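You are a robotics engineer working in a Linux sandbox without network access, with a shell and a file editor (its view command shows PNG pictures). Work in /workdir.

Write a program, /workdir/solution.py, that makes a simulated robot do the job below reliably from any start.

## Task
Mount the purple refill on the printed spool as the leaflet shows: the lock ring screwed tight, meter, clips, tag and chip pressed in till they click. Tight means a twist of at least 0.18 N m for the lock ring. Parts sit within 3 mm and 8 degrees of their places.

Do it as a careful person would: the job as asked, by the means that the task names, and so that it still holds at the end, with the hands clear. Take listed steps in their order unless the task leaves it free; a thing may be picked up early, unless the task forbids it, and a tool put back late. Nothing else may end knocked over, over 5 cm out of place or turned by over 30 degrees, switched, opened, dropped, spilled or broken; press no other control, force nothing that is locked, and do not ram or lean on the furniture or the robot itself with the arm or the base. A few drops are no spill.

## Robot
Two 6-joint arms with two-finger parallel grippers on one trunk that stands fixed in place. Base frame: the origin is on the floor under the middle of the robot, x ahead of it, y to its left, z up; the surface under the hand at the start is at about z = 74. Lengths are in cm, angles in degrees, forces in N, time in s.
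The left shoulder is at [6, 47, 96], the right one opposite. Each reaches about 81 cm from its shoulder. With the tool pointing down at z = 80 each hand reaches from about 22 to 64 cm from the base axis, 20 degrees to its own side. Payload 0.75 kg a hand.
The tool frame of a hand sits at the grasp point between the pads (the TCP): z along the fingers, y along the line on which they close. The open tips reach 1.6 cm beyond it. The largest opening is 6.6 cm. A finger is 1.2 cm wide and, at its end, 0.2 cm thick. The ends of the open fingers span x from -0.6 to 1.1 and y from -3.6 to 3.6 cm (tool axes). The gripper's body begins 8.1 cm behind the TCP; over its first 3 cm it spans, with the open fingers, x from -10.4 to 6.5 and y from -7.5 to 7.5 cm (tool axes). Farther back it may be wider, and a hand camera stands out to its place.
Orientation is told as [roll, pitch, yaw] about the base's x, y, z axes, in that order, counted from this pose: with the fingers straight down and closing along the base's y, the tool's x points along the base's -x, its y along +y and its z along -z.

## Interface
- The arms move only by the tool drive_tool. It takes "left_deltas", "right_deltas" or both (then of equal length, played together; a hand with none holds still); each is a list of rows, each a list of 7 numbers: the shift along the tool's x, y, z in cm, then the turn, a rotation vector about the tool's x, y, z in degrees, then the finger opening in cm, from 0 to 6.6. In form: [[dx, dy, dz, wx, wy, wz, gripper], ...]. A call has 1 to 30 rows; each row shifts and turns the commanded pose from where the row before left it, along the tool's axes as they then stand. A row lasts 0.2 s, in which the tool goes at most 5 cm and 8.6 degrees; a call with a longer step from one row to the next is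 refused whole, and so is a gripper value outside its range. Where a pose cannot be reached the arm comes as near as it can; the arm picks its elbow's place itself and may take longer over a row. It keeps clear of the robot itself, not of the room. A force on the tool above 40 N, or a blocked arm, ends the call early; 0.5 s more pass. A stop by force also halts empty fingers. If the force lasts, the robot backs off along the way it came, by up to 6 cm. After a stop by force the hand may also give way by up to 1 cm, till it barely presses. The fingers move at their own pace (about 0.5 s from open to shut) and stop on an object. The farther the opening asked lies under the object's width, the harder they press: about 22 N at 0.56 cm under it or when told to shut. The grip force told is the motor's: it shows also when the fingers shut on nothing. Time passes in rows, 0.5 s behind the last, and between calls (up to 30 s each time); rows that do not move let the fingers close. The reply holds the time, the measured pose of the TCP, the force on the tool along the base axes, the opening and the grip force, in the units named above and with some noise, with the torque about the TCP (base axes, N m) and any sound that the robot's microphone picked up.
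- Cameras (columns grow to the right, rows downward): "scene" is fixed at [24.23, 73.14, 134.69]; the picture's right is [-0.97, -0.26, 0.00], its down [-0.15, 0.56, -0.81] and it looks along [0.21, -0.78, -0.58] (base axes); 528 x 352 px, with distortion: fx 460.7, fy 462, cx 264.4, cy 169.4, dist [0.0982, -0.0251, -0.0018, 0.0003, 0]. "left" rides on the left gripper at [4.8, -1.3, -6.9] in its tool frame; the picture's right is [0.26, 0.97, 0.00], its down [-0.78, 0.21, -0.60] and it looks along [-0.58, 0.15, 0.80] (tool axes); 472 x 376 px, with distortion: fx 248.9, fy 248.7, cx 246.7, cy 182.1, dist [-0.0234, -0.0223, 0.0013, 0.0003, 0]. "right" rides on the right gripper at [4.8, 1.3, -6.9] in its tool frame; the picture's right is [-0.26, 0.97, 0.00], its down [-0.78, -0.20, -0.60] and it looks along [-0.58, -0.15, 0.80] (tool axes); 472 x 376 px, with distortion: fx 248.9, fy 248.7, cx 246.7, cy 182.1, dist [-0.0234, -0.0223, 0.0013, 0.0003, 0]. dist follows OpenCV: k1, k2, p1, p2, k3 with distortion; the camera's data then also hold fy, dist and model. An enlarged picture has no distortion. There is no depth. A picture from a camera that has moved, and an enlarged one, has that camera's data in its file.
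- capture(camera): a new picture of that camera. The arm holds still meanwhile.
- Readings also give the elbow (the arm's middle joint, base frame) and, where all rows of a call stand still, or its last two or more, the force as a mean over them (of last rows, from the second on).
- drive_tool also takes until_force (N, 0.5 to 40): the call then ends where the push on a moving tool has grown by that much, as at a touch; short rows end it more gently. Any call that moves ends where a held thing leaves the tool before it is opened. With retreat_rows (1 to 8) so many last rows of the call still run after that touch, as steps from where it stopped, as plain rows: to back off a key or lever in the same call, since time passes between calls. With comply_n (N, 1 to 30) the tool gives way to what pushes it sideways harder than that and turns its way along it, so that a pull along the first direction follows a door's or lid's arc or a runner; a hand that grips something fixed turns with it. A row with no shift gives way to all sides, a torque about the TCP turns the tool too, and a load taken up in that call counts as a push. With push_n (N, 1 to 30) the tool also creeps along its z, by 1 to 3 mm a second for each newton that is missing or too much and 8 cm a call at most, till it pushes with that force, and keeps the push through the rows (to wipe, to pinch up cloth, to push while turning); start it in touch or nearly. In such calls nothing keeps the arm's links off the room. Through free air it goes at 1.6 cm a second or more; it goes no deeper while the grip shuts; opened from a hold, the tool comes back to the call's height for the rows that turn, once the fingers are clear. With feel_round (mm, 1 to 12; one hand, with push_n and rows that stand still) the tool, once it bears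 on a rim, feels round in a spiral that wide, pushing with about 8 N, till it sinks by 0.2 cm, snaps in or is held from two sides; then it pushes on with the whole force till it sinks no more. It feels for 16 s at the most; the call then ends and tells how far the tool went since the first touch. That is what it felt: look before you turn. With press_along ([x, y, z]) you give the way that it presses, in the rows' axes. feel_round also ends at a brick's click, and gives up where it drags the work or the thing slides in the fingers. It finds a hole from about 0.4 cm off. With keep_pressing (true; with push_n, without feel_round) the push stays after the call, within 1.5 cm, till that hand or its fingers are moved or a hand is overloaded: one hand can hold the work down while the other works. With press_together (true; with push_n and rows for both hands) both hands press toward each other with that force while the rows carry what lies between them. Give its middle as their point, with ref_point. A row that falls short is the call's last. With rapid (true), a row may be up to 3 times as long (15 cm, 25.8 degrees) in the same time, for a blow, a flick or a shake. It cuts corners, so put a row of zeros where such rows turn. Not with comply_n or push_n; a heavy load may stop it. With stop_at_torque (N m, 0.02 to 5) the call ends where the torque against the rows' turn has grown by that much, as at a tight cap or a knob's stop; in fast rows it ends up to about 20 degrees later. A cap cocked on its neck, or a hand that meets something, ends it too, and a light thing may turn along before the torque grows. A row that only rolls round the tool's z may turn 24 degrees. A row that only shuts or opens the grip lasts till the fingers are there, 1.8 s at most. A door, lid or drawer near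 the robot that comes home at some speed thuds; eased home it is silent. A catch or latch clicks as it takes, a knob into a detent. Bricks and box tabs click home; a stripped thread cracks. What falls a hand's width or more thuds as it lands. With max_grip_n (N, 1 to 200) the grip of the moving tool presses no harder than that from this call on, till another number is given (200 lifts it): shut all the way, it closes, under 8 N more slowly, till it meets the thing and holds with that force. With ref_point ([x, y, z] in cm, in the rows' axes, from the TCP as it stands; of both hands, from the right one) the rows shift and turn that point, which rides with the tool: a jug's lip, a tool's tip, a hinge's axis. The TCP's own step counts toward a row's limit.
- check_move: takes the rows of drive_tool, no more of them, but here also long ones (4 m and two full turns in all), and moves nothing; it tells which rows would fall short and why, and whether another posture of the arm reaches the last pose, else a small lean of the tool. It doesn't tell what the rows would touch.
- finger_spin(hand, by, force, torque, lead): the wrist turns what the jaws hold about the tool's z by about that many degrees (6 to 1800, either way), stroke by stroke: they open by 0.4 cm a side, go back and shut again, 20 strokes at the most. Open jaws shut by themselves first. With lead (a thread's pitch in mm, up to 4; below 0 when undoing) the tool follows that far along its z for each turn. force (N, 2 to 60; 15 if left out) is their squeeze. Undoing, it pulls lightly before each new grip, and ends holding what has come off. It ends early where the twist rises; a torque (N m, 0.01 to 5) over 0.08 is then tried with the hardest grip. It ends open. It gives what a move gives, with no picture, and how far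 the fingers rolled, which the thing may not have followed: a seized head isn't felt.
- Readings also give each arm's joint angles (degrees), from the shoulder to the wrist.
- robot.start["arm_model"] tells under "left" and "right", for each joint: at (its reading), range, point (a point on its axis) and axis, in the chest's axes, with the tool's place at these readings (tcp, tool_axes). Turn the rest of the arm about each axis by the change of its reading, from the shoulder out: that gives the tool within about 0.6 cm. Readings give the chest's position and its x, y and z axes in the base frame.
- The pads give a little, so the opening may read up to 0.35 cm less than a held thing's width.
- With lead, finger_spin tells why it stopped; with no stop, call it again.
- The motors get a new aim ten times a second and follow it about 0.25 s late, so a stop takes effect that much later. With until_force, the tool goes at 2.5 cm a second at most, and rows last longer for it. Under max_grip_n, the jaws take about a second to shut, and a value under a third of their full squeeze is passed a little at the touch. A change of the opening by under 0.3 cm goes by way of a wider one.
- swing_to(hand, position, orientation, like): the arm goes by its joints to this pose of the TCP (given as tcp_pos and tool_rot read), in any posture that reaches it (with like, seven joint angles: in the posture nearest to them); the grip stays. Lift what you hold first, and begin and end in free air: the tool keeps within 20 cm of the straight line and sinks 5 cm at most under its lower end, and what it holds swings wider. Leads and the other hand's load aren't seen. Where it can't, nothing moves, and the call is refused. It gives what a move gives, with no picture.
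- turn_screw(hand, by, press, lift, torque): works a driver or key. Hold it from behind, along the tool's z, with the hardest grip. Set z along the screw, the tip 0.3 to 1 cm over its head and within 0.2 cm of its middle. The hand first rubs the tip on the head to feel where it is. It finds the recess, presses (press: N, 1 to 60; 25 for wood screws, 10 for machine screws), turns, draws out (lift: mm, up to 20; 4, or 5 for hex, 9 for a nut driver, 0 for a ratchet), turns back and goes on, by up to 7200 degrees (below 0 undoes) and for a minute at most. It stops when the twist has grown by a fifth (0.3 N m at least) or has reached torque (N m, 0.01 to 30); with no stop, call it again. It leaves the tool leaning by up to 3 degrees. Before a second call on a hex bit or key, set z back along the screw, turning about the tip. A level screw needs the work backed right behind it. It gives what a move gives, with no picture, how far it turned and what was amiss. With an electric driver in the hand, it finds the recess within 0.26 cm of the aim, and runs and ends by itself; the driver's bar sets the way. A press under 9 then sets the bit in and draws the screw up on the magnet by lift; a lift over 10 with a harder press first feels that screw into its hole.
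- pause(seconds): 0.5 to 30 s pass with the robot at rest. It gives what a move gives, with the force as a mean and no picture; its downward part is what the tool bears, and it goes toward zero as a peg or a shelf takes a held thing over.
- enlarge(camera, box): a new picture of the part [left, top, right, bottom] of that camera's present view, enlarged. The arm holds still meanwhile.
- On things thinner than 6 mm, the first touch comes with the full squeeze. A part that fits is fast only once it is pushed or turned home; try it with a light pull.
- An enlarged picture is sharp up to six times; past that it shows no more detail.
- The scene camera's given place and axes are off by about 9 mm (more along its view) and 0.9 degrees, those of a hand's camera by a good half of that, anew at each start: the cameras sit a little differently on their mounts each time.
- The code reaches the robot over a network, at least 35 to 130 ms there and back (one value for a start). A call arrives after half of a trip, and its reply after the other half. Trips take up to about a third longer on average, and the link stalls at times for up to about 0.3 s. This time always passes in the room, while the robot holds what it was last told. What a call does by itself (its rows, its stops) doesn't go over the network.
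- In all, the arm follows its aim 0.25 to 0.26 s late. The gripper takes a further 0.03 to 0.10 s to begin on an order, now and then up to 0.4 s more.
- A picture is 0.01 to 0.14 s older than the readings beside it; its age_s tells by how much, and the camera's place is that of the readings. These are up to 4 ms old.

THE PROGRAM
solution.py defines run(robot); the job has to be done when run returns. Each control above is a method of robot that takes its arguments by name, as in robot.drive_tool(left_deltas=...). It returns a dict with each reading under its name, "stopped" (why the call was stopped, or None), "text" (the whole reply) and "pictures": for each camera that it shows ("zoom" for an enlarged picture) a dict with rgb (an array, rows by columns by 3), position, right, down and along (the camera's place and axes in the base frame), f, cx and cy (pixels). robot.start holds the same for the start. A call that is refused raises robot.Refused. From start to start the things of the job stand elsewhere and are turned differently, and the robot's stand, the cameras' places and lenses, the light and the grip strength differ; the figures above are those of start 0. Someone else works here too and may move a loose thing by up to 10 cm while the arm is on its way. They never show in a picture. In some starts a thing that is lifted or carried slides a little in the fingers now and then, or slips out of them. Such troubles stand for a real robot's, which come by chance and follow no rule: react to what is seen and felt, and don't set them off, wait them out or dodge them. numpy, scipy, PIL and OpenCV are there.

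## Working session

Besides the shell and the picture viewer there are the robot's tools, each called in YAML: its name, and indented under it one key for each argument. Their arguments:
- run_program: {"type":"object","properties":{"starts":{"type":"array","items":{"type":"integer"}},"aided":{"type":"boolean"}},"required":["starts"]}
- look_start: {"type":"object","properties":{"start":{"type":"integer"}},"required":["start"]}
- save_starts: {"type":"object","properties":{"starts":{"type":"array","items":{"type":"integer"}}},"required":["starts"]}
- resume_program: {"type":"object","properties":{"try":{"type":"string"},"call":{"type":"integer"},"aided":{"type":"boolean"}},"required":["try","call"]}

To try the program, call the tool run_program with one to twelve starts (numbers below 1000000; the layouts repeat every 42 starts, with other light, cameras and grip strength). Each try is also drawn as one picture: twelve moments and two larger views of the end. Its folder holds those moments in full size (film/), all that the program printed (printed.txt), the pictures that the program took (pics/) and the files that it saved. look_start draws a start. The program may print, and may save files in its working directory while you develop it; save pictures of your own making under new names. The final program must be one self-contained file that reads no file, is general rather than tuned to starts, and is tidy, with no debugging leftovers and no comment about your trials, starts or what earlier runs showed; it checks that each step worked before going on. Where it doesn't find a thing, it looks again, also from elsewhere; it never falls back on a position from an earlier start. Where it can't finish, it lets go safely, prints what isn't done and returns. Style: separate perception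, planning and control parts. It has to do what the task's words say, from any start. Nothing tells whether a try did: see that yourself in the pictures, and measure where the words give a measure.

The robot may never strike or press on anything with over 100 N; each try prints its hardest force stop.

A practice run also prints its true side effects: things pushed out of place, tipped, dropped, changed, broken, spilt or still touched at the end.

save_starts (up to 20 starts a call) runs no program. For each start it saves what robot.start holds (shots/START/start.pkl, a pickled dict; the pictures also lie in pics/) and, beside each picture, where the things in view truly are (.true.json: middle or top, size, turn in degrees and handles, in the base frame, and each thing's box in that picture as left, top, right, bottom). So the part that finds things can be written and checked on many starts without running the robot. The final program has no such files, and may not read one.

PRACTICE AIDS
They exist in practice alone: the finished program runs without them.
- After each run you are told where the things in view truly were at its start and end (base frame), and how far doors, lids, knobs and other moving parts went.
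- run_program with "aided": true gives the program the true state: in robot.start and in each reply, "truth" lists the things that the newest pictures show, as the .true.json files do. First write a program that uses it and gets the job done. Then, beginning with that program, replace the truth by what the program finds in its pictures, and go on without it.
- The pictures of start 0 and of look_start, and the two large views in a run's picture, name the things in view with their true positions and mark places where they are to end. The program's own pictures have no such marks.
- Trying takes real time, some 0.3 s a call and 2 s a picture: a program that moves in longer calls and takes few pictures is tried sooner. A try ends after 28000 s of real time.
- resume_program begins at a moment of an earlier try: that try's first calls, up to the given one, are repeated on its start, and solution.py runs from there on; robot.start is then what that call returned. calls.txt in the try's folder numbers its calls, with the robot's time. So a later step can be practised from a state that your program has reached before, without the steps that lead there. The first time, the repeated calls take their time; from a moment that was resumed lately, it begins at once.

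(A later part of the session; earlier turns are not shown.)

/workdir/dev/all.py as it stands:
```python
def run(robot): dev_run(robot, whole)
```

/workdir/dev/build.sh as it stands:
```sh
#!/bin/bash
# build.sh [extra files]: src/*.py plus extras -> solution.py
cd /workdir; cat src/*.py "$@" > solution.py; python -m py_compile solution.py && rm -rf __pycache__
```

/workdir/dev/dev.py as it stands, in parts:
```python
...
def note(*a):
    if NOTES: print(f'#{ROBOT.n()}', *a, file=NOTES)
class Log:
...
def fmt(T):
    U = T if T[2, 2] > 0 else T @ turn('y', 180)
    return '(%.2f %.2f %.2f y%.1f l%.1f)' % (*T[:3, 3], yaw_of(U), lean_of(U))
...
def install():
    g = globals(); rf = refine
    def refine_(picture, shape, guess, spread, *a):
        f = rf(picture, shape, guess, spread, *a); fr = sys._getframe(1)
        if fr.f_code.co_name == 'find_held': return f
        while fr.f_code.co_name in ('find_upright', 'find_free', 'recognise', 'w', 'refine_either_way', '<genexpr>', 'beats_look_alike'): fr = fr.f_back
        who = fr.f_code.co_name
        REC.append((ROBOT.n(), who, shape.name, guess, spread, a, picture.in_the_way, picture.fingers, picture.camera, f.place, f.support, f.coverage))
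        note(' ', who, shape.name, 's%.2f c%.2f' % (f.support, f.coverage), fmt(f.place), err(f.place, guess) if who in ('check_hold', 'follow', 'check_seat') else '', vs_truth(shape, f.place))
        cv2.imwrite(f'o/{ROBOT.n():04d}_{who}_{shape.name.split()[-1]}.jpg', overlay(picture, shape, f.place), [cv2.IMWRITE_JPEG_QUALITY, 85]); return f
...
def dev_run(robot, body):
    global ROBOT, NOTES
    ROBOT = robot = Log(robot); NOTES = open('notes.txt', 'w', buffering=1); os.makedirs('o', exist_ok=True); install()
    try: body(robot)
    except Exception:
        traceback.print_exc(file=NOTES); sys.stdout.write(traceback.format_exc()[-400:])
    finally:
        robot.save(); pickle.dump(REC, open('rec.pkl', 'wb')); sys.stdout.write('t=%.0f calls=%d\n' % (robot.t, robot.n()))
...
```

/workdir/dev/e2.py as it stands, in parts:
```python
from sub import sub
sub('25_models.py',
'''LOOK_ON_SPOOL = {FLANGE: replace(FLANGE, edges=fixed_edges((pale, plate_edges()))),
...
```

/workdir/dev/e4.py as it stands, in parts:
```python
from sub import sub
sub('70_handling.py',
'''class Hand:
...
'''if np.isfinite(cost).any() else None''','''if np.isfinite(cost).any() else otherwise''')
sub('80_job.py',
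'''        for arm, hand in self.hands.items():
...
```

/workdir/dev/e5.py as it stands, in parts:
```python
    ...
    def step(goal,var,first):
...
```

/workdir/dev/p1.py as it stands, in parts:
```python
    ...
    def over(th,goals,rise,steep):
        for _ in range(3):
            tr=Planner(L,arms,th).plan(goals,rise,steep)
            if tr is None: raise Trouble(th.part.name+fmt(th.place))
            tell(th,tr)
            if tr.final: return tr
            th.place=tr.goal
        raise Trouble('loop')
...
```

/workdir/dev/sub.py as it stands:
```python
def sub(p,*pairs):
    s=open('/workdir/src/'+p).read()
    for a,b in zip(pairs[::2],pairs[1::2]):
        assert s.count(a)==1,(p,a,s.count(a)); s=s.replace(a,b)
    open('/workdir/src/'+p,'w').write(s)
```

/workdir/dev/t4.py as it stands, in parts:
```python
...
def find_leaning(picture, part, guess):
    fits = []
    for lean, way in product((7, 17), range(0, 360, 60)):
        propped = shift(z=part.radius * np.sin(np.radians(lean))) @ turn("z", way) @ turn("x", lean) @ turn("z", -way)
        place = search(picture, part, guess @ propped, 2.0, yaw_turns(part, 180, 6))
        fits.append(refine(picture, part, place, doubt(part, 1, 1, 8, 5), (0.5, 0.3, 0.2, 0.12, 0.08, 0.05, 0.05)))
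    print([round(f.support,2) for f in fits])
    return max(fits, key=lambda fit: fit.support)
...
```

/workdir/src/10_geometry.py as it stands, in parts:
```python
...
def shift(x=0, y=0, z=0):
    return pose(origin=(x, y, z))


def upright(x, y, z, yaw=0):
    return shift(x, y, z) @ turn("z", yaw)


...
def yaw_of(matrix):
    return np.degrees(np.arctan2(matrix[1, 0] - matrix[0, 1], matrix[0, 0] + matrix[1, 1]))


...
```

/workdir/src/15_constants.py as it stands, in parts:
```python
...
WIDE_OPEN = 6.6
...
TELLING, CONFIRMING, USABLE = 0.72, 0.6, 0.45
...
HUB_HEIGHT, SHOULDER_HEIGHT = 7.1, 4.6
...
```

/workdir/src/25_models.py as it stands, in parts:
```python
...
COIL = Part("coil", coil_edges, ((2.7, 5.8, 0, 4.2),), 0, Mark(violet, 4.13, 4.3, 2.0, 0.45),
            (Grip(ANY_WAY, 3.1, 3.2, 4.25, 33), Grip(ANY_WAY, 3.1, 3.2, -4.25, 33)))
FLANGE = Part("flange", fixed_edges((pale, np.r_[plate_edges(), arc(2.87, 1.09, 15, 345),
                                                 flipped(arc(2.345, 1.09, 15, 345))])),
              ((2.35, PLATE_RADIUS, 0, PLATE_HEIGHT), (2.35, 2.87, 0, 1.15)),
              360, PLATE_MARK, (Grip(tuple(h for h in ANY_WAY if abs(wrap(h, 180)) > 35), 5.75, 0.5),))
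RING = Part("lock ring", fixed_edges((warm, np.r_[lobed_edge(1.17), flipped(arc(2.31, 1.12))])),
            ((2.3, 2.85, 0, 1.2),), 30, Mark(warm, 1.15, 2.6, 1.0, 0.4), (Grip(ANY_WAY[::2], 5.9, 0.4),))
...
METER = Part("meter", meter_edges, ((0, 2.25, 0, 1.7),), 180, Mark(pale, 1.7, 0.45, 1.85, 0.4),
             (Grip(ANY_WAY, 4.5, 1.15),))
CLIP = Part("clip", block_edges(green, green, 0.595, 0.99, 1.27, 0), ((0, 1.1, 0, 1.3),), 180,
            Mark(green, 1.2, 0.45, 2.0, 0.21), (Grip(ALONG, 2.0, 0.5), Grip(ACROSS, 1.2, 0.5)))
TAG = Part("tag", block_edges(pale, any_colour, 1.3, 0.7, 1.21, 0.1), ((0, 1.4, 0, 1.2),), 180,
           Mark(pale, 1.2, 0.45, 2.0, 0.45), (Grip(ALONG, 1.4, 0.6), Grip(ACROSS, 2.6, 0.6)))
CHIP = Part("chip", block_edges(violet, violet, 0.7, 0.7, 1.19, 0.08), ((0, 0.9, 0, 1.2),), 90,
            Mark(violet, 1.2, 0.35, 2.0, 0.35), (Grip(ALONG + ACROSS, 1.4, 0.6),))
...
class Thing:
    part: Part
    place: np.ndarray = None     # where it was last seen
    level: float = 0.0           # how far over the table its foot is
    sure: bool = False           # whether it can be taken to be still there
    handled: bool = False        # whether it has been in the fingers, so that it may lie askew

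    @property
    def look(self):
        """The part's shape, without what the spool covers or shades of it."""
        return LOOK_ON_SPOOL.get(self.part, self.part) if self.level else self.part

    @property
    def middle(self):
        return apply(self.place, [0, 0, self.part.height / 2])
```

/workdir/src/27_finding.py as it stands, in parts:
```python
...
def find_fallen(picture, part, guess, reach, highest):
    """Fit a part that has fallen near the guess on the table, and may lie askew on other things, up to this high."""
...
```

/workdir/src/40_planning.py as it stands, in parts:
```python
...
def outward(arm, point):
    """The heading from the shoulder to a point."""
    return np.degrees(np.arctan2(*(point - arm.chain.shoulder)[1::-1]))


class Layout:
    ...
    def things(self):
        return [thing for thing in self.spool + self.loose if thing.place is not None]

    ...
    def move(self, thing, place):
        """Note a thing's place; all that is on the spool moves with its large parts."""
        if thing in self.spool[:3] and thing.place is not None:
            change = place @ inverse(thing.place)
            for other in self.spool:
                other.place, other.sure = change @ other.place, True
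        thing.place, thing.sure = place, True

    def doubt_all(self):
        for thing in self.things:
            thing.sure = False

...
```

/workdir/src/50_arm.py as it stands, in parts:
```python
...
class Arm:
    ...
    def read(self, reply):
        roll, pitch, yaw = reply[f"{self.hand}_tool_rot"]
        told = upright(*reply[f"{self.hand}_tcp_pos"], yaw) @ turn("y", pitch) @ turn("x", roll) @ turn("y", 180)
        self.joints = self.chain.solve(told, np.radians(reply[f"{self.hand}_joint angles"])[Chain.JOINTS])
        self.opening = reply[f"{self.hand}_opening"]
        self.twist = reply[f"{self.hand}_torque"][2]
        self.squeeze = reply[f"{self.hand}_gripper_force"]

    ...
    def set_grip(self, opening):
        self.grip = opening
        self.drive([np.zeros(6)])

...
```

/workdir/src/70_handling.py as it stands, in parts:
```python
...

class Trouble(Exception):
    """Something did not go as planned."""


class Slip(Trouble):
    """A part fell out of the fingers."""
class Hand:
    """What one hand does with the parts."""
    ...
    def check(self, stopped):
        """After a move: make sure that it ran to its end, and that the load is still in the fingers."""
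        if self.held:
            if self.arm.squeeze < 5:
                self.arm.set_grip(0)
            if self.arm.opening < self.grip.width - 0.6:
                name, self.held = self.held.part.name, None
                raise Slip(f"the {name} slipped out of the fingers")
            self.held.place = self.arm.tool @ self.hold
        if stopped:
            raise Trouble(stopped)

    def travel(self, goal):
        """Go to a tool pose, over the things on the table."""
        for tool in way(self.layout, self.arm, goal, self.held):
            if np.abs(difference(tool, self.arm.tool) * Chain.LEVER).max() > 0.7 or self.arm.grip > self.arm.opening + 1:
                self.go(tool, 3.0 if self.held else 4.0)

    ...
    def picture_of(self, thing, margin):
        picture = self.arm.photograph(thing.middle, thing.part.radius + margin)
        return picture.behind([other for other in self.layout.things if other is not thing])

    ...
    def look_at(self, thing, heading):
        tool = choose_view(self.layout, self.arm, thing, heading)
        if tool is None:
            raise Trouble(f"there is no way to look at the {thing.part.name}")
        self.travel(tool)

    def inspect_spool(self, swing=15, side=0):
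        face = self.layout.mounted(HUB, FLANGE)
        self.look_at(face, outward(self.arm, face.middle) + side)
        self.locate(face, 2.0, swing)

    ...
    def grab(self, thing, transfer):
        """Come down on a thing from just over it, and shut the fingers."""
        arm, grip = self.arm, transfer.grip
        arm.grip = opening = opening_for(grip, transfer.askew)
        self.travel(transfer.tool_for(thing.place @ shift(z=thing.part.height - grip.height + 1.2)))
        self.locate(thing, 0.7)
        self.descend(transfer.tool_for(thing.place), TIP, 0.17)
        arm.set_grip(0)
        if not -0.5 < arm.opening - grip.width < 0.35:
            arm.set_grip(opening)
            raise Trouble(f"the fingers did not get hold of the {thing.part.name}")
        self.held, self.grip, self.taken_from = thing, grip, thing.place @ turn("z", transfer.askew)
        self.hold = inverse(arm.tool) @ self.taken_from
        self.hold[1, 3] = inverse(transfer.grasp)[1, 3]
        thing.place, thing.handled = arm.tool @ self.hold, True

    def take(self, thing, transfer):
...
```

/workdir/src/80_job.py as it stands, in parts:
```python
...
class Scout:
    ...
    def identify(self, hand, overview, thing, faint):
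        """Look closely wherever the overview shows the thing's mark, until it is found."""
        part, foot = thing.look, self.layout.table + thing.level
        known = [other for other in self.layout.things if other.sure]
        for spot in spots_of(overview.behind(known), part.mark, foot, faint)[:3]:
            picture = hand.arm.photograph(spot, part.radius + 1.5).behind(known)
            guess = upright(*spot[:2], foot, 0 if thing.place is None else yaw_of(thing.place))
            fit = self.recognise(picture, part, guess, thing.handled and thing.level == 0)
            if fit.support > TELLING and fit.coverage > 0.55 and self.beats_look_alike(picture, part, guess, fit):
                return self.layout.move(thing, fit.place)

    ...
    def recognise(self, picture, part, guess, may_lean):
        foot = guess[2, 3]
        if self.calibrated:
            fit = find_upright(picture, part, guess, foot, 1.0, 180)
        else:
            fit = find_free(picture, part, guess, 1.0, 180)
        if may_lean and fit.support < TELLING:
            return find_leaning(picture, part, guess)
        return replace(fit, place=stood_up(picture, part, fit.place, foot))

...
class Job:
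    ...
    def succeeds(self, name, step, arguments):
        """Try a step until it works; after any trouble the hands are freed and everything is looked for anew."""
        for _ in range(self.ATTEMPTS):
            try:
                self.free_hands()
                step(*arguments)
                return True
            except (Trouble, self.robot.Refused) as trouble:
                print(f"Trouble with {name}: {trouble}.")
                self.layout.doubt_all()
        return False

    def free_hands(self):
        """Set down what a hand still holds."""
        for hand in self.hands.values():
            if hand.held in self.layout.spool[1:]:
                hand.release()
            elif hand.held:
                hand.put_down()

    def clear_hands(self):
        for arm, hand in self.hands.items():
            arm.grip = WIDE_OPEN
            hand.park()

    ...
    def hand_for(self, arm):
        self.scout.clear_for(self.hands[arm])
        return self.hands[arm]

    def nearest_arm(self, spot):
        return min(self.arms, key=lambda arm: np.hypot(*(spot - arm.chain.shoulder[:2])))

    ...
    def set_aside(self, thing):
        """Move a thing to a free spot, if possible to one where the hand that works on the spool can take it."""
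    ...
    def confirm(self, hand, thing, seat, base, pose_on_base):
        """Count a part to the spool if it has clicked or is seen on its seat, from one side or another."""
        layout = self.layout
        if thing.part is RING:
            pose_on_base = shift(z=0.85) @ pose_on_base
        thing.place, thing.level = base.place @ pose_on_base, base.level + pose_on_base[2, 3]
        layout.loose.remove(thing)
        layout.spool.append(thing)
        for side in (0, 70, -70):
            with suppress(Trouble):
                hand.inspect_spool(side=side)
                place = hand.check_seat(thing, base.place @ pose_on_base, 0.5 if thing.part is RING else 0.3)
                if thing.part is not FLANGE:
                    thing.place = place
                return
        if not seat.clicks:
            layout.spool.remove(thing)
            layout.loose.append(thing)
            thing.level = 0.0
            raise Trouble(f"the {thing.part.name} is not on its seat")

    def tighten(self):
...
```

```bash
cd /workdir/dev && cat > /tmp/e1.py <<'EOF'
from sub import sub
sub('25_models.py',
'''    handled: bool = False        # whether it has been in the fingers, so that it may lie askew
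''',
'''    fallen: bool = False         # whether it has fallen, so that it may lie askew and on other things
''')
sub('70_handling.py',
'''            if self.arm.opening < self.grip.width - 0.6:
                name, self.held = self.held.part.name, None
                raise Slip(f"the {name} slipped out of the fingers")
            self.held.place = self.arm.tool @ self.hold
''',
'''            self.held.place = self.arm.tool @ self.hold
            if self.arm.opening < self.grip.width - 0.6:
                thing, self.held = self.held, None
                thing.fallen = True
                raise Slip(f"the {thing.part.name} slipped out of the fingers")
''',
'''        thing.place, thing.handled = arm.tool @ self.hold, True
''',
'''        thing.place, thing.fallen = arm.tool @ self.hold, False
''',
'''    def inspect_spool(self, swing=15, side=0):
''',
'''    def trace(self, thing):
        """Look from several sides at the spot where a thing has fallen, until it is found there."""
        table = self.layout.table
        below = upright(*thing.place[:2, 3], table, yaw_of(thing.place))
        thing.place, thing.level, self.arm.grip = shift(z=HUB_HEIGHT / 2) @ below, 0.0, WIDE_OPEN
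        for side in SIDES:
            with suppress(Trouble):
                self.look_at(thing, outward(self.arm, thing.middle) + side)
                fit = find_fallen(self.picture_of(thing, 5), thing.part, below, 3.5, HUB_HEIGHT + 1.5)
                if fit.support > TELLING and fit.coverage > 0.5:
                    thing.level = fit.place[2, 3] - table if fit.place[2, 3] > table + 0.6 else 0.0
                    return self.layout.move(thing, fit.place)

    def inspect_spool(self, swing=15, side=0):
''',
'''class Trouble(Exception):
''',
'''SIDES = (0, 70, -70)


class Trouble(Exception):
''')
sub('80_job.py',
'''thing.handled and thing.level == 0)''', '''thing.fallen and thing.level == 0)''',
'''find_leaning(picture, part, guess)''', '''find_fallen(picture, part, guess, 2.0, 3.0)''',
'''                self.free_hands()
                step(*arguments)
''',
'''                self.free_hands()
                self.retrieve_fallen()
                step(*arguments)
''',
'''    def clear_hands(self):
''',
'''    def retrieve_fallen(self):
        """Look where a part has fallen, and stand it on the table if it lies on other things."""
        for thing in self.layout.lying:
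            if thing.fallen and not thing.sure:
                self.hand_for(self.nearest_arm(thing.middle[:2])).trace(thing)
                if thing.level:
                    self.set_aside(thing)
                    self.layout.doubt_all()

    def clear_hands(self):
''',
'''        for side in (0, 70, -70):
''', '''        for side in SIDES:
''',
'''            thing.level = 0.0
            raise Trouble(f"the {thing.part.name} is not on its seat")
''',
'''            thing.fallen = True
            raise Trouble(f"the {thing.part.name} is not on its seat")
''')
EOF
cp /tmp/e1.py e1.py; python e1.py; rm e1.py; grep -n "handled" ../src/*.py; cat sub.py; cat lib.py | head -60
```

```text
def sub(p,*pairs):
    s=open('/workdir/src/'+p).read()
    for a,b in zip(pairs[::2],pairs[1::2]):
        assert s.count(a)==1,(p,a,s.count(a)); s=s.replace(a,b)
    open('/workdir/src/'+p,'w').write(s)
import glob,sys
exec(''.join(open(f).read() for f in sorted(glob.glob('/workdir/src/*.py')))+open('/workdir/dev/dev.py').read())
from mont import mont
def load(run): return pickle.load(open(f'/workdir/runs/{run}/log.pkl','rb'))
class Fake:
    def __init__(s,start): s.start=start
def replay(run,only=None):
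    """yields (index, name, args, reply, arms, picture or None)"""
    L=load(run); rb=Fake(L[0][2]); arms={h:Arm(rb,h) for h in HANDS}; last=L[0][2]
    pngs=sorted(glob.glob(f'/workdir/runs/{run}/pics/*_zoom.png'),key=lambda f:int(os.path.basename(f).split('_')[0])); zooms=[i for i,e in enumerate(L) if e[0]=='enlarge']
    assert len(pngs)==len(zooms),(len(pngs),len(zooms))
    for i,(n,k,r) in enumerate(L):
        p=None
        if 'left_tcp_pos' in r: last=r
        if only is not None and i not in only: continue
        for a in arms.values(): a.read(last)
        if 'corrections' in r:
            for a,c in zip(arms.values(),r['corrections']): a.correct(c)
        if n=='enlarge':
            d=dict(r['pictures']['zoom'])
            f=pngs[zooms.index(i)]
            d['rgb']=cv2.imread(f)[...,::-1] if os.path.exists(f) else cv2.imdecode(d['rgb'],1)
            import copy; p=Picture(d,copy.copy(arms.get(k['camera'])))
        yield i,n,k,r,arms,p
```

```bash
cd /workdir && cat > dev/drop.py <<'EOF'
def run(robot):
    rng = np.random.default_rng(int(abs(robot.start['left_tcp_pos'][0]) * 100))
    todo = dict(DROPS)
    ap = Hand.approach
    def approach(s, base, pose_on_base, height):
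        if todo.get(s.held.part):
            todo[s.held.part] -= 1
            goal = s.over(base, pose_on_base, height)
            d = (s.arm.tool - goal)[:2, 3]; r = rng.uniform(1, 11 if s.held.part in (FLANGE, COIL) else 7)
            s.travel(shift(*d / np.linalg.norm(d) * r) @ goal)
            note('FORCED DROP', s.held.part.name, 'r=%.1f' % r, fmt(s.held.place))
            s.arm.set_grip(min(s.grip.width + 1.2, 6.6))
            s.arm.opening = 0; s.arm.squeeze = 20; s.check(None)
        ap(s, base, pose_on_base, height)
    Hand.approach = approach
    dev_run(robot, whole)
DROPS = {FLANGE: 3, RING: 1, METER: 1, CLIP: 1, TAG: 1, CHIP: 1}
EOF
python - <<'EOF'
import re
s=open('/workdir/dev/dev.py').read()
s=s.replace("""    def refine_(picture, shape, guess, spread, *a):
        f = rf(picture, shape, guess, spread, *a); fr = sys._getframe(1)
        if fr.f_code.co_name == 'find_held': return f
        while fr.f_code.co_name in ('find_upright', 'find_free',""","""    def refine_(picture, shape, guess, spread, *a):
        f = rf(picture, shape, guess, spread, *a); fr = sys._getframe(1)
        if fr.f_code.co_name in ('find_held', 'find_fallen'): return f
        while fr.f_code.co_name in ('find_upright', 'find_free', 'find_fallen',""")
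open('/workdir/dev/dev.py','w').write(s)
EOF
dev/build.sh dev/dev.py dev/all.py; grep -n "def gap" -A3 src/10_geometry.py
```

```text
88:def gap(a, b):
89-    """Distance between two poses, seen from above."""
90-    return np.hypot(*(a[:2, 3] - b[:2, 3]))
91-
```

run_program:
  starts: [20,23,24,26,0]
  aided: true

```text
start 20: the program ran to its end; ended at 1024 s after 739 calls; force stops 0; side effects: none; picture: runs/031_start20/film.png
truly, at the start (base frame, cm): spool hub middle [50.5, 10.7, 77.5], turned 174.0 degrees; refill coil middle [35.0, 9.9, 76.1], turned 97.0 degrees; spool flange middle [55.9, -15.1, 74.6], turned -94.0 degrees; desiccant pod middle [39.3, 39.7, 76.8], turned -168.0 degrees; lock ring middle [37.5, -7.9, 74.6], turned -128.0 degrees; humidity meter middle [41.6, 30.8, 74.8], turned 1.0 degrees; filament clip middle [59.7, -4.1, 74.6], turned -127.0 degrees; filament clip middle [45.6, -2.6, 74.6], turned -142.0 degrees; material tag middle [62.0, 13.6, 74.6], turned -21.0 degrees; colour chip middle [37.0, -17.7, 74.6], turned 73.0 degrees; blue pulley middle [47.0, 38.0, 74.8], turned 90.0 degrees
truly, at the end (base frame, cm): spool hub middle [38.6, 26.1, 77.5], turned 109.0 degrees; refill coil middle [38.6, 26.1, 76.5], turned 41.0 degrees; spool flange middle [38.6, 26.1, 79.2], turned 108.0 degrees; desiccant pod middle [38.6, 26.1, 77.2], turned 166.0 degrees; lock ring middle [38.6, 26.1, 80.4], turned -129.0 degrees; humidity meter middle [38.6, 26.1, 81.2], turned -72.0 degrees; filament clip middle [40.5, 20.1, 79.7], turned -73.0 degrees; material tag middle [43.0, 27.5, 79.7], turned 108.0 degrees; colour chip middle [34.2, 24.7, 79.6], turned -162.0 degrees; brown mailer right inner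 wall middle [42.3, 47.9, 74.1], turned to -0.0 degrees (shut 90.0, open 0.0); blue pulley middle [47.0, 38.0, 74.8], turned 90.0 degrees; brown mailer right front ear middle [34.2, 55.8, 74.1], turned to -0.0 degrees (shut 90.0, open 0.0); brown mailer right wall top middle [42.3, 51.2, 74.1], turned to -0.0 degrees (shut 90.0, open 0.0); brown mailer right outer wall middle [42.3, 54.6, 74.1], turned to -0.0 degrees (shut 90.0, open 0.0); brown mailer right back ear middle [50.3, 55.8, 74.1], turned to 0.0 degrees (shut 90.0, open 0.0); brown mailer front wall middle [34.1, 66.5, 74.1], turned to 0.0 degrees (shut 90.0, open 0.0)
truly, parts that move: brown mailer right inner wall turns from 90 (shut) to 0 (open) degrees: -0 at the start, -0 to -0 on the way, -0 at the end; brown mailer right wall top turns from 90 (shut) to 0 (open) degrees: -0 at the start, -0 to -0 on the way, -0 at the end; brown mailer right outer wall turns from 90 (shut) to 0 (open) degrees: -0 at the start, -0 to -0 on the way, -0 at the end; brown mailer right front ear turns from 90 (shut) to 0 (open) degrees: -0 at the start, -0 to -0 on the way, -0 at the end; brown mailer right back ear turns from 90 (shut) to 0 (open) degrees: 0 at the start, 0 to 0 on the way, 0 at the end; brown mailer right lid wing turns from 90 (shut) to 0 (open) degrees: 0 at the start, 0 to 0 on the way, 0 at the end; brown mailer front wall turns from 90 (shut) to 0 (open) degrees: 0 at the start, 0 to 0 on the way, 0 at the end
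#739 The refill is mounted.
t=1024 calls=739

start 23: the program ran to its end; ended at 797 s after 590 calls; force stops 0; side effects: none; picture: runs/031_start23/film.png
truly, at the start (base frame, cm): spool hub middle [57.5, 15.1, 77.5], turned 83.0 degrees; refill coil middle [52.1, 37.9, 76.1], turned 94.0 degrees; spool flange middle [59.5, -4.0, 74.6], turned 115.0 degrees; desiccant pod middle [34.6, 24.6, 76.8], turned 103.0 degrees; lock ring middle [36.2, 4.8, 74.6], turned -85.0 degrees; humidity meter middle [36.6, 16.2, 74.8], turned 74.0 degrees; filament clip middle [44.3, 21.5, 74.6], turned -162.0 degrees; filament clip middle [43.2, 11.8, 74.6], turned -133.0 degrees; material tag middle [46.9, 16.0, 74.6], turned -49.0 degrees; colour chip middle [31.1, -7.8, 74.6], turned -110.0 degrees; blue pulley middle [47.0, 48.0, 74.8], turned 90.0 degrees; brown mailer right inner wall middle [42.3, 57.9, 74.1], turned to -0.0 degrees (shut 90.0, open 0.0); folded blue t-shirt middle [65.0, -29.8, 77.1], turned -89.0 degrees; folded blue t-shirt middle [65.8, -29.3, 75.0], turned -91.0 degrees
truly, at the end (base frame, cm): spool hub middle [36.7, 35.4, 77.5], turned -17.0 degrees; refill coil middle [36.7, 35.4, 76.5], turned 1.0 degrees; spool flange middle [36.7, 35.4, 79.2], turned -18.0 degrees; desiccant pod middle [36.6, 35.4, 77.2], turned 130.0 degrees; lock ring middle [36.7, 35.4, 80.4], turned -143.0 degrees; humidity meter middle [36.7, 35.4, 81.2], turned 162.0 degrees; filament clip middle [42.7, 33.5, 79.7], turned 163.0 degrees; filament clip middle [30.7, 37.3, 79.7], turned 162.0 degrees; material tag middle [35.3, 31.0, 79.6], turned 162.0 degrees; colour chip middle [38.1, 39.8, 79.6], turned 72.0 degrees; blue pulley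 middle [47.0, 48.0, 74.8], turned 90.0 degrees; brown mailer right inner wall middle [42.3, 57.9, 74.1], turned to -0.0 degrees (shut 90.0, open 0.0); brown mailer right wall top middle [42.3, 61.2, 74.1], turned to -0.0 degrees (shut 90.0, open 0.0); brown mailer right front ear middle [34.2, 65.8, 74.1], turned to -0.0 degrees (shut 90.0, open 0.0); brown mailer right outer wall middle [42.3, 64.6, 74.1], turned to -0.0 degrees (shut 90.0, open 0.0); brown mailer right back ear middle [50.3, 65.8, 74.1], turned to 0.0 degrees (shut 90.0, open 0.0)
truly, parts that move: brown mailer right inner wall turns from 90 (shut) to 0 (open) degrees: -0 at the start, -0 to -0 on the way, -0 at the end; brown mailer right wall top turns from 90 (shut) to 0 (open) degrees: -0 at the start, -0 to -0 on the way, -0 at the end; brown mailer right back ear turns from 90 (shut) to 0 (open) degrees: 0 at the start, 0 to 0 on the way, 0 at the end; brown mailer right outer wall turns from 90 (shut) to 0 (open) degrees: -0 at the start, -0 to -0 on the way, -0 at the end; brown mailer right front ear turns from 90 (shut) to 0 (open) degrees: -0 at the start, -0 to -0 on the way, -0 at the end
#590 The refill is mounted.
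t=797 calls=590

start 24: the program ran to its end; ended at 1020 s after 712 calls; force stops 0; side effects: none; picture: runs/031_start24/film.png
truly, at the start (base frame, cm): spool hub middle [52.2, 6.5, 77.5], turned 5.0 degrees; refill coil middle [55.9, 24.2, 76.1], turned 90.0 degrees; spool flange middle [53.3, -18.1, 74.6], turned 178.0 degrees; desiccant pod middle [34.8, 20.6, 76.8], turned 53.0 degrees; lock ring middle [36.7, -3.7, 74.6], turned -69.0 degrees; humidity meter middle [34.7, 31.0, 74.8], turned 26.0 degrees; filament clip middle [49.0, -7.9, 74.6], turned 93.0 degrees; filament clip middle [33.9, 13.4, 74.6], turned -80.0 degrees; material tag middle [38.6, 9.0, 74.6], turned 42.0 degrees; colour chip middle [62.2, -2.5, 74.6], turned 84.0 degrees; blue pulley middle [47.0, 38.0, 74.8], turned 90.0 degrees
truly, at the end (base frame, cm): spool hub middle [35.3, -4.5, 77.5], turned 0.0 degrees; refill coil middle [35.3, -4.4, 76.5], turned 15.0 degrees; spool flange middle [35.3, -4.5, 79.2], turned 0.0 degrees; desiccant pod middle [35.2, -4.5, 77.2], turned 37.0 degrees; lock ring middle [35.3, -4.5, 80.4], turned -39.0 degrees; humidity meter middle [35.3, -4.5, 81.2], turned -1.0 degrees; filament clip middle [29.0, -4.5, 79.7], turned 179.0 degrees; material tag middle [35.3, -9.1, 79.6], turned 0.0 degrees; colour chip middle [35.3, 0.1, 79.6], turned 180.0 degrees; brown mailer right inner wall middle [42.3, 47.9, 74.1], turned to -0.0 degrees (shut 90.0, open 0.0); blue pulley middle [47.0, 38.0, 74.8], turned 90.0 degrees; brown mailer right front ear middle [34.2, 55.8, 74.1], turned to -0.0 degrees (shut 90.0, open 0.0); brown mailer right wall top middle [42.3, 51.2, 74.1], turned to -0.0 degrees (shut 90.0, open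 0.0); brown mailer right outer wall middle [42.3, 54.6, 74.1], turned to -0.0 degrees (shut 90.0, open 0.0); brown mailer right back ear middle [50.4, 55.8, 74.1], turned to 0.0 degrees (shut 90.0, open 0.0); brown mailer front wall middle [34.1, 66.5, 74.1], turned to 0.0 degrees (shut 90.0, open 0.0)
truly, parts that move: brown mailer right inner wall turns from 90 (shut) to 0 (open) degrees: -0 at the start, -0 to -0 on the way, -0 at the end; brown mailer right wall top turns from 90 (shut) to 0 (open) degrees: -0 at the start, -0 to -0 on the way, -0 at the end; brown mailer right outer wall turns from 90 (shut) to 0 (open) degrees: -0 at the start, -0 to -0 on the way, -0 at the end; brown mailer right front ear turns from 90 (shut) to 0 (open) degrees: -0 at the start, -0 to -0 on the way, -0 at the end; brown mailer right back ear turns from 90 (shut) to 0 (open) degrees: 0 at the start, 0 to 0 on the way, 0 at the end; brown mailer right lid wing turns from 90 (shut) to 0 (open) degrees: 0 at the start, 0 to 0 on the way, 0 at the end; brown mailer front wall turns from 90 (shut) to 0 (open) degrees: 0 at the start, 0 to 0 on the way, 0 at the end
#712 The refill is mounted.
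t=1020 calls=712

start 26: the program ran to its end; ended at 803 s after 586 calls; force stops 0; side effects: none; picture: runs/031_start26/film.png
truly, at the start (base frame, cm): spool hub middle [52.7, 13.7, 77.5], turned 76.0 degrees; refill coil middle [50.8, 31.7, 76.1], turned -82.0 degrees; spool flange middle [51.8, -5.3, 74.6], turned 164.0 degrees; desiccant pod middle [31.5, 21.4, 76.8], turned -152.0 degrees; lock ring middle [30.1, 1.7, 74.6], turned -89.0 degrees; humidity meter middle [35.4, 34.8, 74.8], turned -80.0 degrees; filament clip middle [25.6, 38.0, 74.6], turned 52.0 degrees; filament clip middle [31.6, -5.2, 74.6], turned 115.0 degrees; material tag middle [33.7, 13.3, 74.6], turned -7.0 degrees; colour chip middle [40.1, 11.5, 74.6], turned 13.0 degrees; blue pulley middle [42.0, 43.0, 74.8], turned 90.0 degrees; brown mailer right inner wall middle [37.3, 52.9, 74.1], turned to -0.0 degrees (shut 90.0, open 0.0); brown mailer right wall top middle [37.3, 56.2, 74.1], turned to -0.0 degrees (shut 90.0, open 0.0)
truly, at the end (base frame, cm): spool hub middle [48.6, 18.7, 77.5], turned -153.0 degrees; refill coil middle [48.5, 18.7, 76.5], turned 4.0 degrees; spool flange middle [48.6, 18.7, 79.2], turned -154.0 degrees; desiccant pod middle [48.7, 18.6, 77.2], turned -96.0 degrees; lock ring middle [48.6, 18.7, 80.4], turned 20.0 degrees; humidity meter middle [48.6, 18.7, 81.2], turned 26.0 degrees; filament clip middle [54.2, 21.5, 79.7], turned -154.0 degrees; filament clip middle [42.9, 15.9, 79.7], turned -154.0 degrees; material tag middle [46.5, 22.8, 79.6], turned 27.0 degrees; colour chip middle [50.6, 14.6, 79.6], turned -64.0 degrees; blue pulley middle [42.0, 43.0, 74.8], turned 90.0 degrees; brown mailer right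 inner wall middle [37.3, 52.9, 74.1], turned to -0.0 degrees (shut 90.0, open 0.0); brown mailer right wall top middle [37.3, 56.2, 74.1], turned to -0.0 degrees (shut 90.0, open 0.0); brown mailer right front ear middle [29.2, 60.8, 74.1], turned to -0.0 degrees (shut 90.0, open 0.0); brown mailer right outer wall middle [37.3, 59.6, 74.1], turned to -0.0 degrees (shut 90.0, open 0.0); brown mailer right back ear middle [45.3, 60.8, 74.1], turned to 0.0 degrees (shut 90.0, open 0.0)
truly, parts that move: brown mailer right inner wall turns from 90 (shut) to 0 (open) degrees: -0 at the start, -0 to -0 on the way, -0 at the end; brown mailer right wall top turns from 90 (shut) to 0 (open) degrees: -0 at the start, -0 to -0 on the way, -0 at the end; brown mailer right back ear turns from 90 (shut) to 0 (open) degrees: 0 at the start, 0 to 0 on the way, 0 at the end; brown mailer right lid wing turns from 90 (shut) to 0 (open) degrees: 0 at the start, 0 to 0 on the way, 0 at the end; brown mailer right outer wall turns from 90 (shut) to 0 (open) degrees: -0 at the start, -0 to -0 on the way, -0 at the end; brown mailer right front ear turns from 90 (shut) to 0 (open) degrees: -0 at the start, -0 to -0 on the way, -0 at the end
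#586 The refill is mounted.
t=803 calls=586

start 0: the program ran to its end; ended at 957 s after 707 calls; force stops 0; side effects: none; picture: runs/031_start0/film.png
truly, at the start (base frame, cm): spool hub middle [52.0, 6.0, 77.5], turned -90.0 degrees; refill coil middle [52.8, 22.8, 76.1], turned 47.0 degrees; spool flange middle [50.2, -13.6, 74.6], turned -157.0 degrees; desiccant pod middle [63.0, -0.3, 76.8], turned 153.0 degrees; lock ring middle [38.2, 6.9, 74.6], turned -112.0 degrees; humidity meter middle [36.6, 26.2, 74.8], turned -157.0 degrees; filament clip middle [32.0, -0.4, 74.6], turned 127.0 degrees; filament clip middle [34.5, -18.6, 74.6], turned -35.0 degrees; material tag middle [33.1, 14.5, 74.6], turned -82.0 degrees; colour chip middle [62.6, -6.4, 74.6], turned -146.0 degrees; blue pulley middle [47.0, 38.0, 74.8], turned 90.0 degrees
truly, at the end (base frame, cm): spool hub middle [37.1, 26.8, 77.5], turned 125.0 degrees; refill coil middle [37.1, 26.9, 76.5], turned -99.0 degrees; spool flange middle [37.1, 26.8, 79.2], turned 125.0 degrees; desiccant pod middle [37.1, 26.8, 77.2], turned 128.0 degrees; lock ring middle [37.1, 26.8, 80.4], turned 131.0 degrees; humidity meter middle [37.1, 26.8, 81.2], turned 125.0 degrees; filament clip middle [33.5, 32.0, 79.7], turned 124.0 degrees; filament clip middle [40.7, 21.6, 79.7], turned -56.0 degrees; material tag middle [40.9, 29.4, 79.6], turned -55.0 degrees; colour chip middle [33.3, 24.2, 79.6], turned -55.0 degrees; brown mailer right inner wall middle [42.3, 47.9, 74.1], turned to -0.0 degrees (shut 90.0, open 0.0); blue pulley middle [47.0, 38.0, 74.8], turned 90.0 degrees; brown mailer right front ear middle [34.2, 55.8, 74.1], turned to -0.0 degrees (shut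 90.0, open 0.0); brown mailer right wall top middle [42.3, 51.2, 74.1], turned to -0.0 degrees (shut 90.0, open 0.0); brown mailer right outer wall middle [42.3, 54.6, 74.1], turned to -0.0 degrees (shut 90.0, open 0.0); brown mailer front wall middle [34.1, 66.5, 74.1], turned to 0.0 degrees (shut 90.0, open 0.0)
truly, parts that move: brown mailer right inner wall turns from 90 (shut) to 0 (open) degrees: -0 at the start, -0 to -0 on the way, -0 at the end; brown mailer right wall top turns from 90 (shut) to 0 (open) degrees: -0 at the start, -0 to -0 on the way, -0 at the end; brown mailer right outer wall turns from 90 (shut) to 0 (open) degrees: -0 at the start, -0 to -0 on the way, -0 at the end; brown mailer right lid wing turns from 90 (shut) to 0 (open) degrees: 0 at the start, 0 to 0 on the way, 0 at the end; brown mailer right front ear turns from 90 (shut) to 0 (open) degrees: -0 at the start, -0 to -0 on the way, -0 at the end; brown mailer front wall turns from 90 (shut) to 0 (open) degrees: 0 at the start, 0 to 0 on the way, 0 at the end; brown mailer right back ear turns from 90 (shut) to 0 (open) degrees: 0 at the start, 0 to 0 on the way, 0 at the end
#666 Trouble with the chip: the chip is not where it was.
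#707 The refill is mounted.
t=957 calls=707
```

```bash
cd /workdir && grep -c . runs/031_start26/notes.txt; grep -h "slipped\|slack\|Trouble" runs/031_start*/notes.txt | head; dev/build.sh dev/dev.py dev/drop.py && tail -3 solution.py
```

```text
377
#666 PRINT Trouble with the chip: the chip is not where it was.
    Hand.approach = approach
    dev_run(robot, whole)
DROPS = {FLANGE: 3, RING: 1, METER: 1, CLIP: 1, TAG: 1, CHIP: 1}
```

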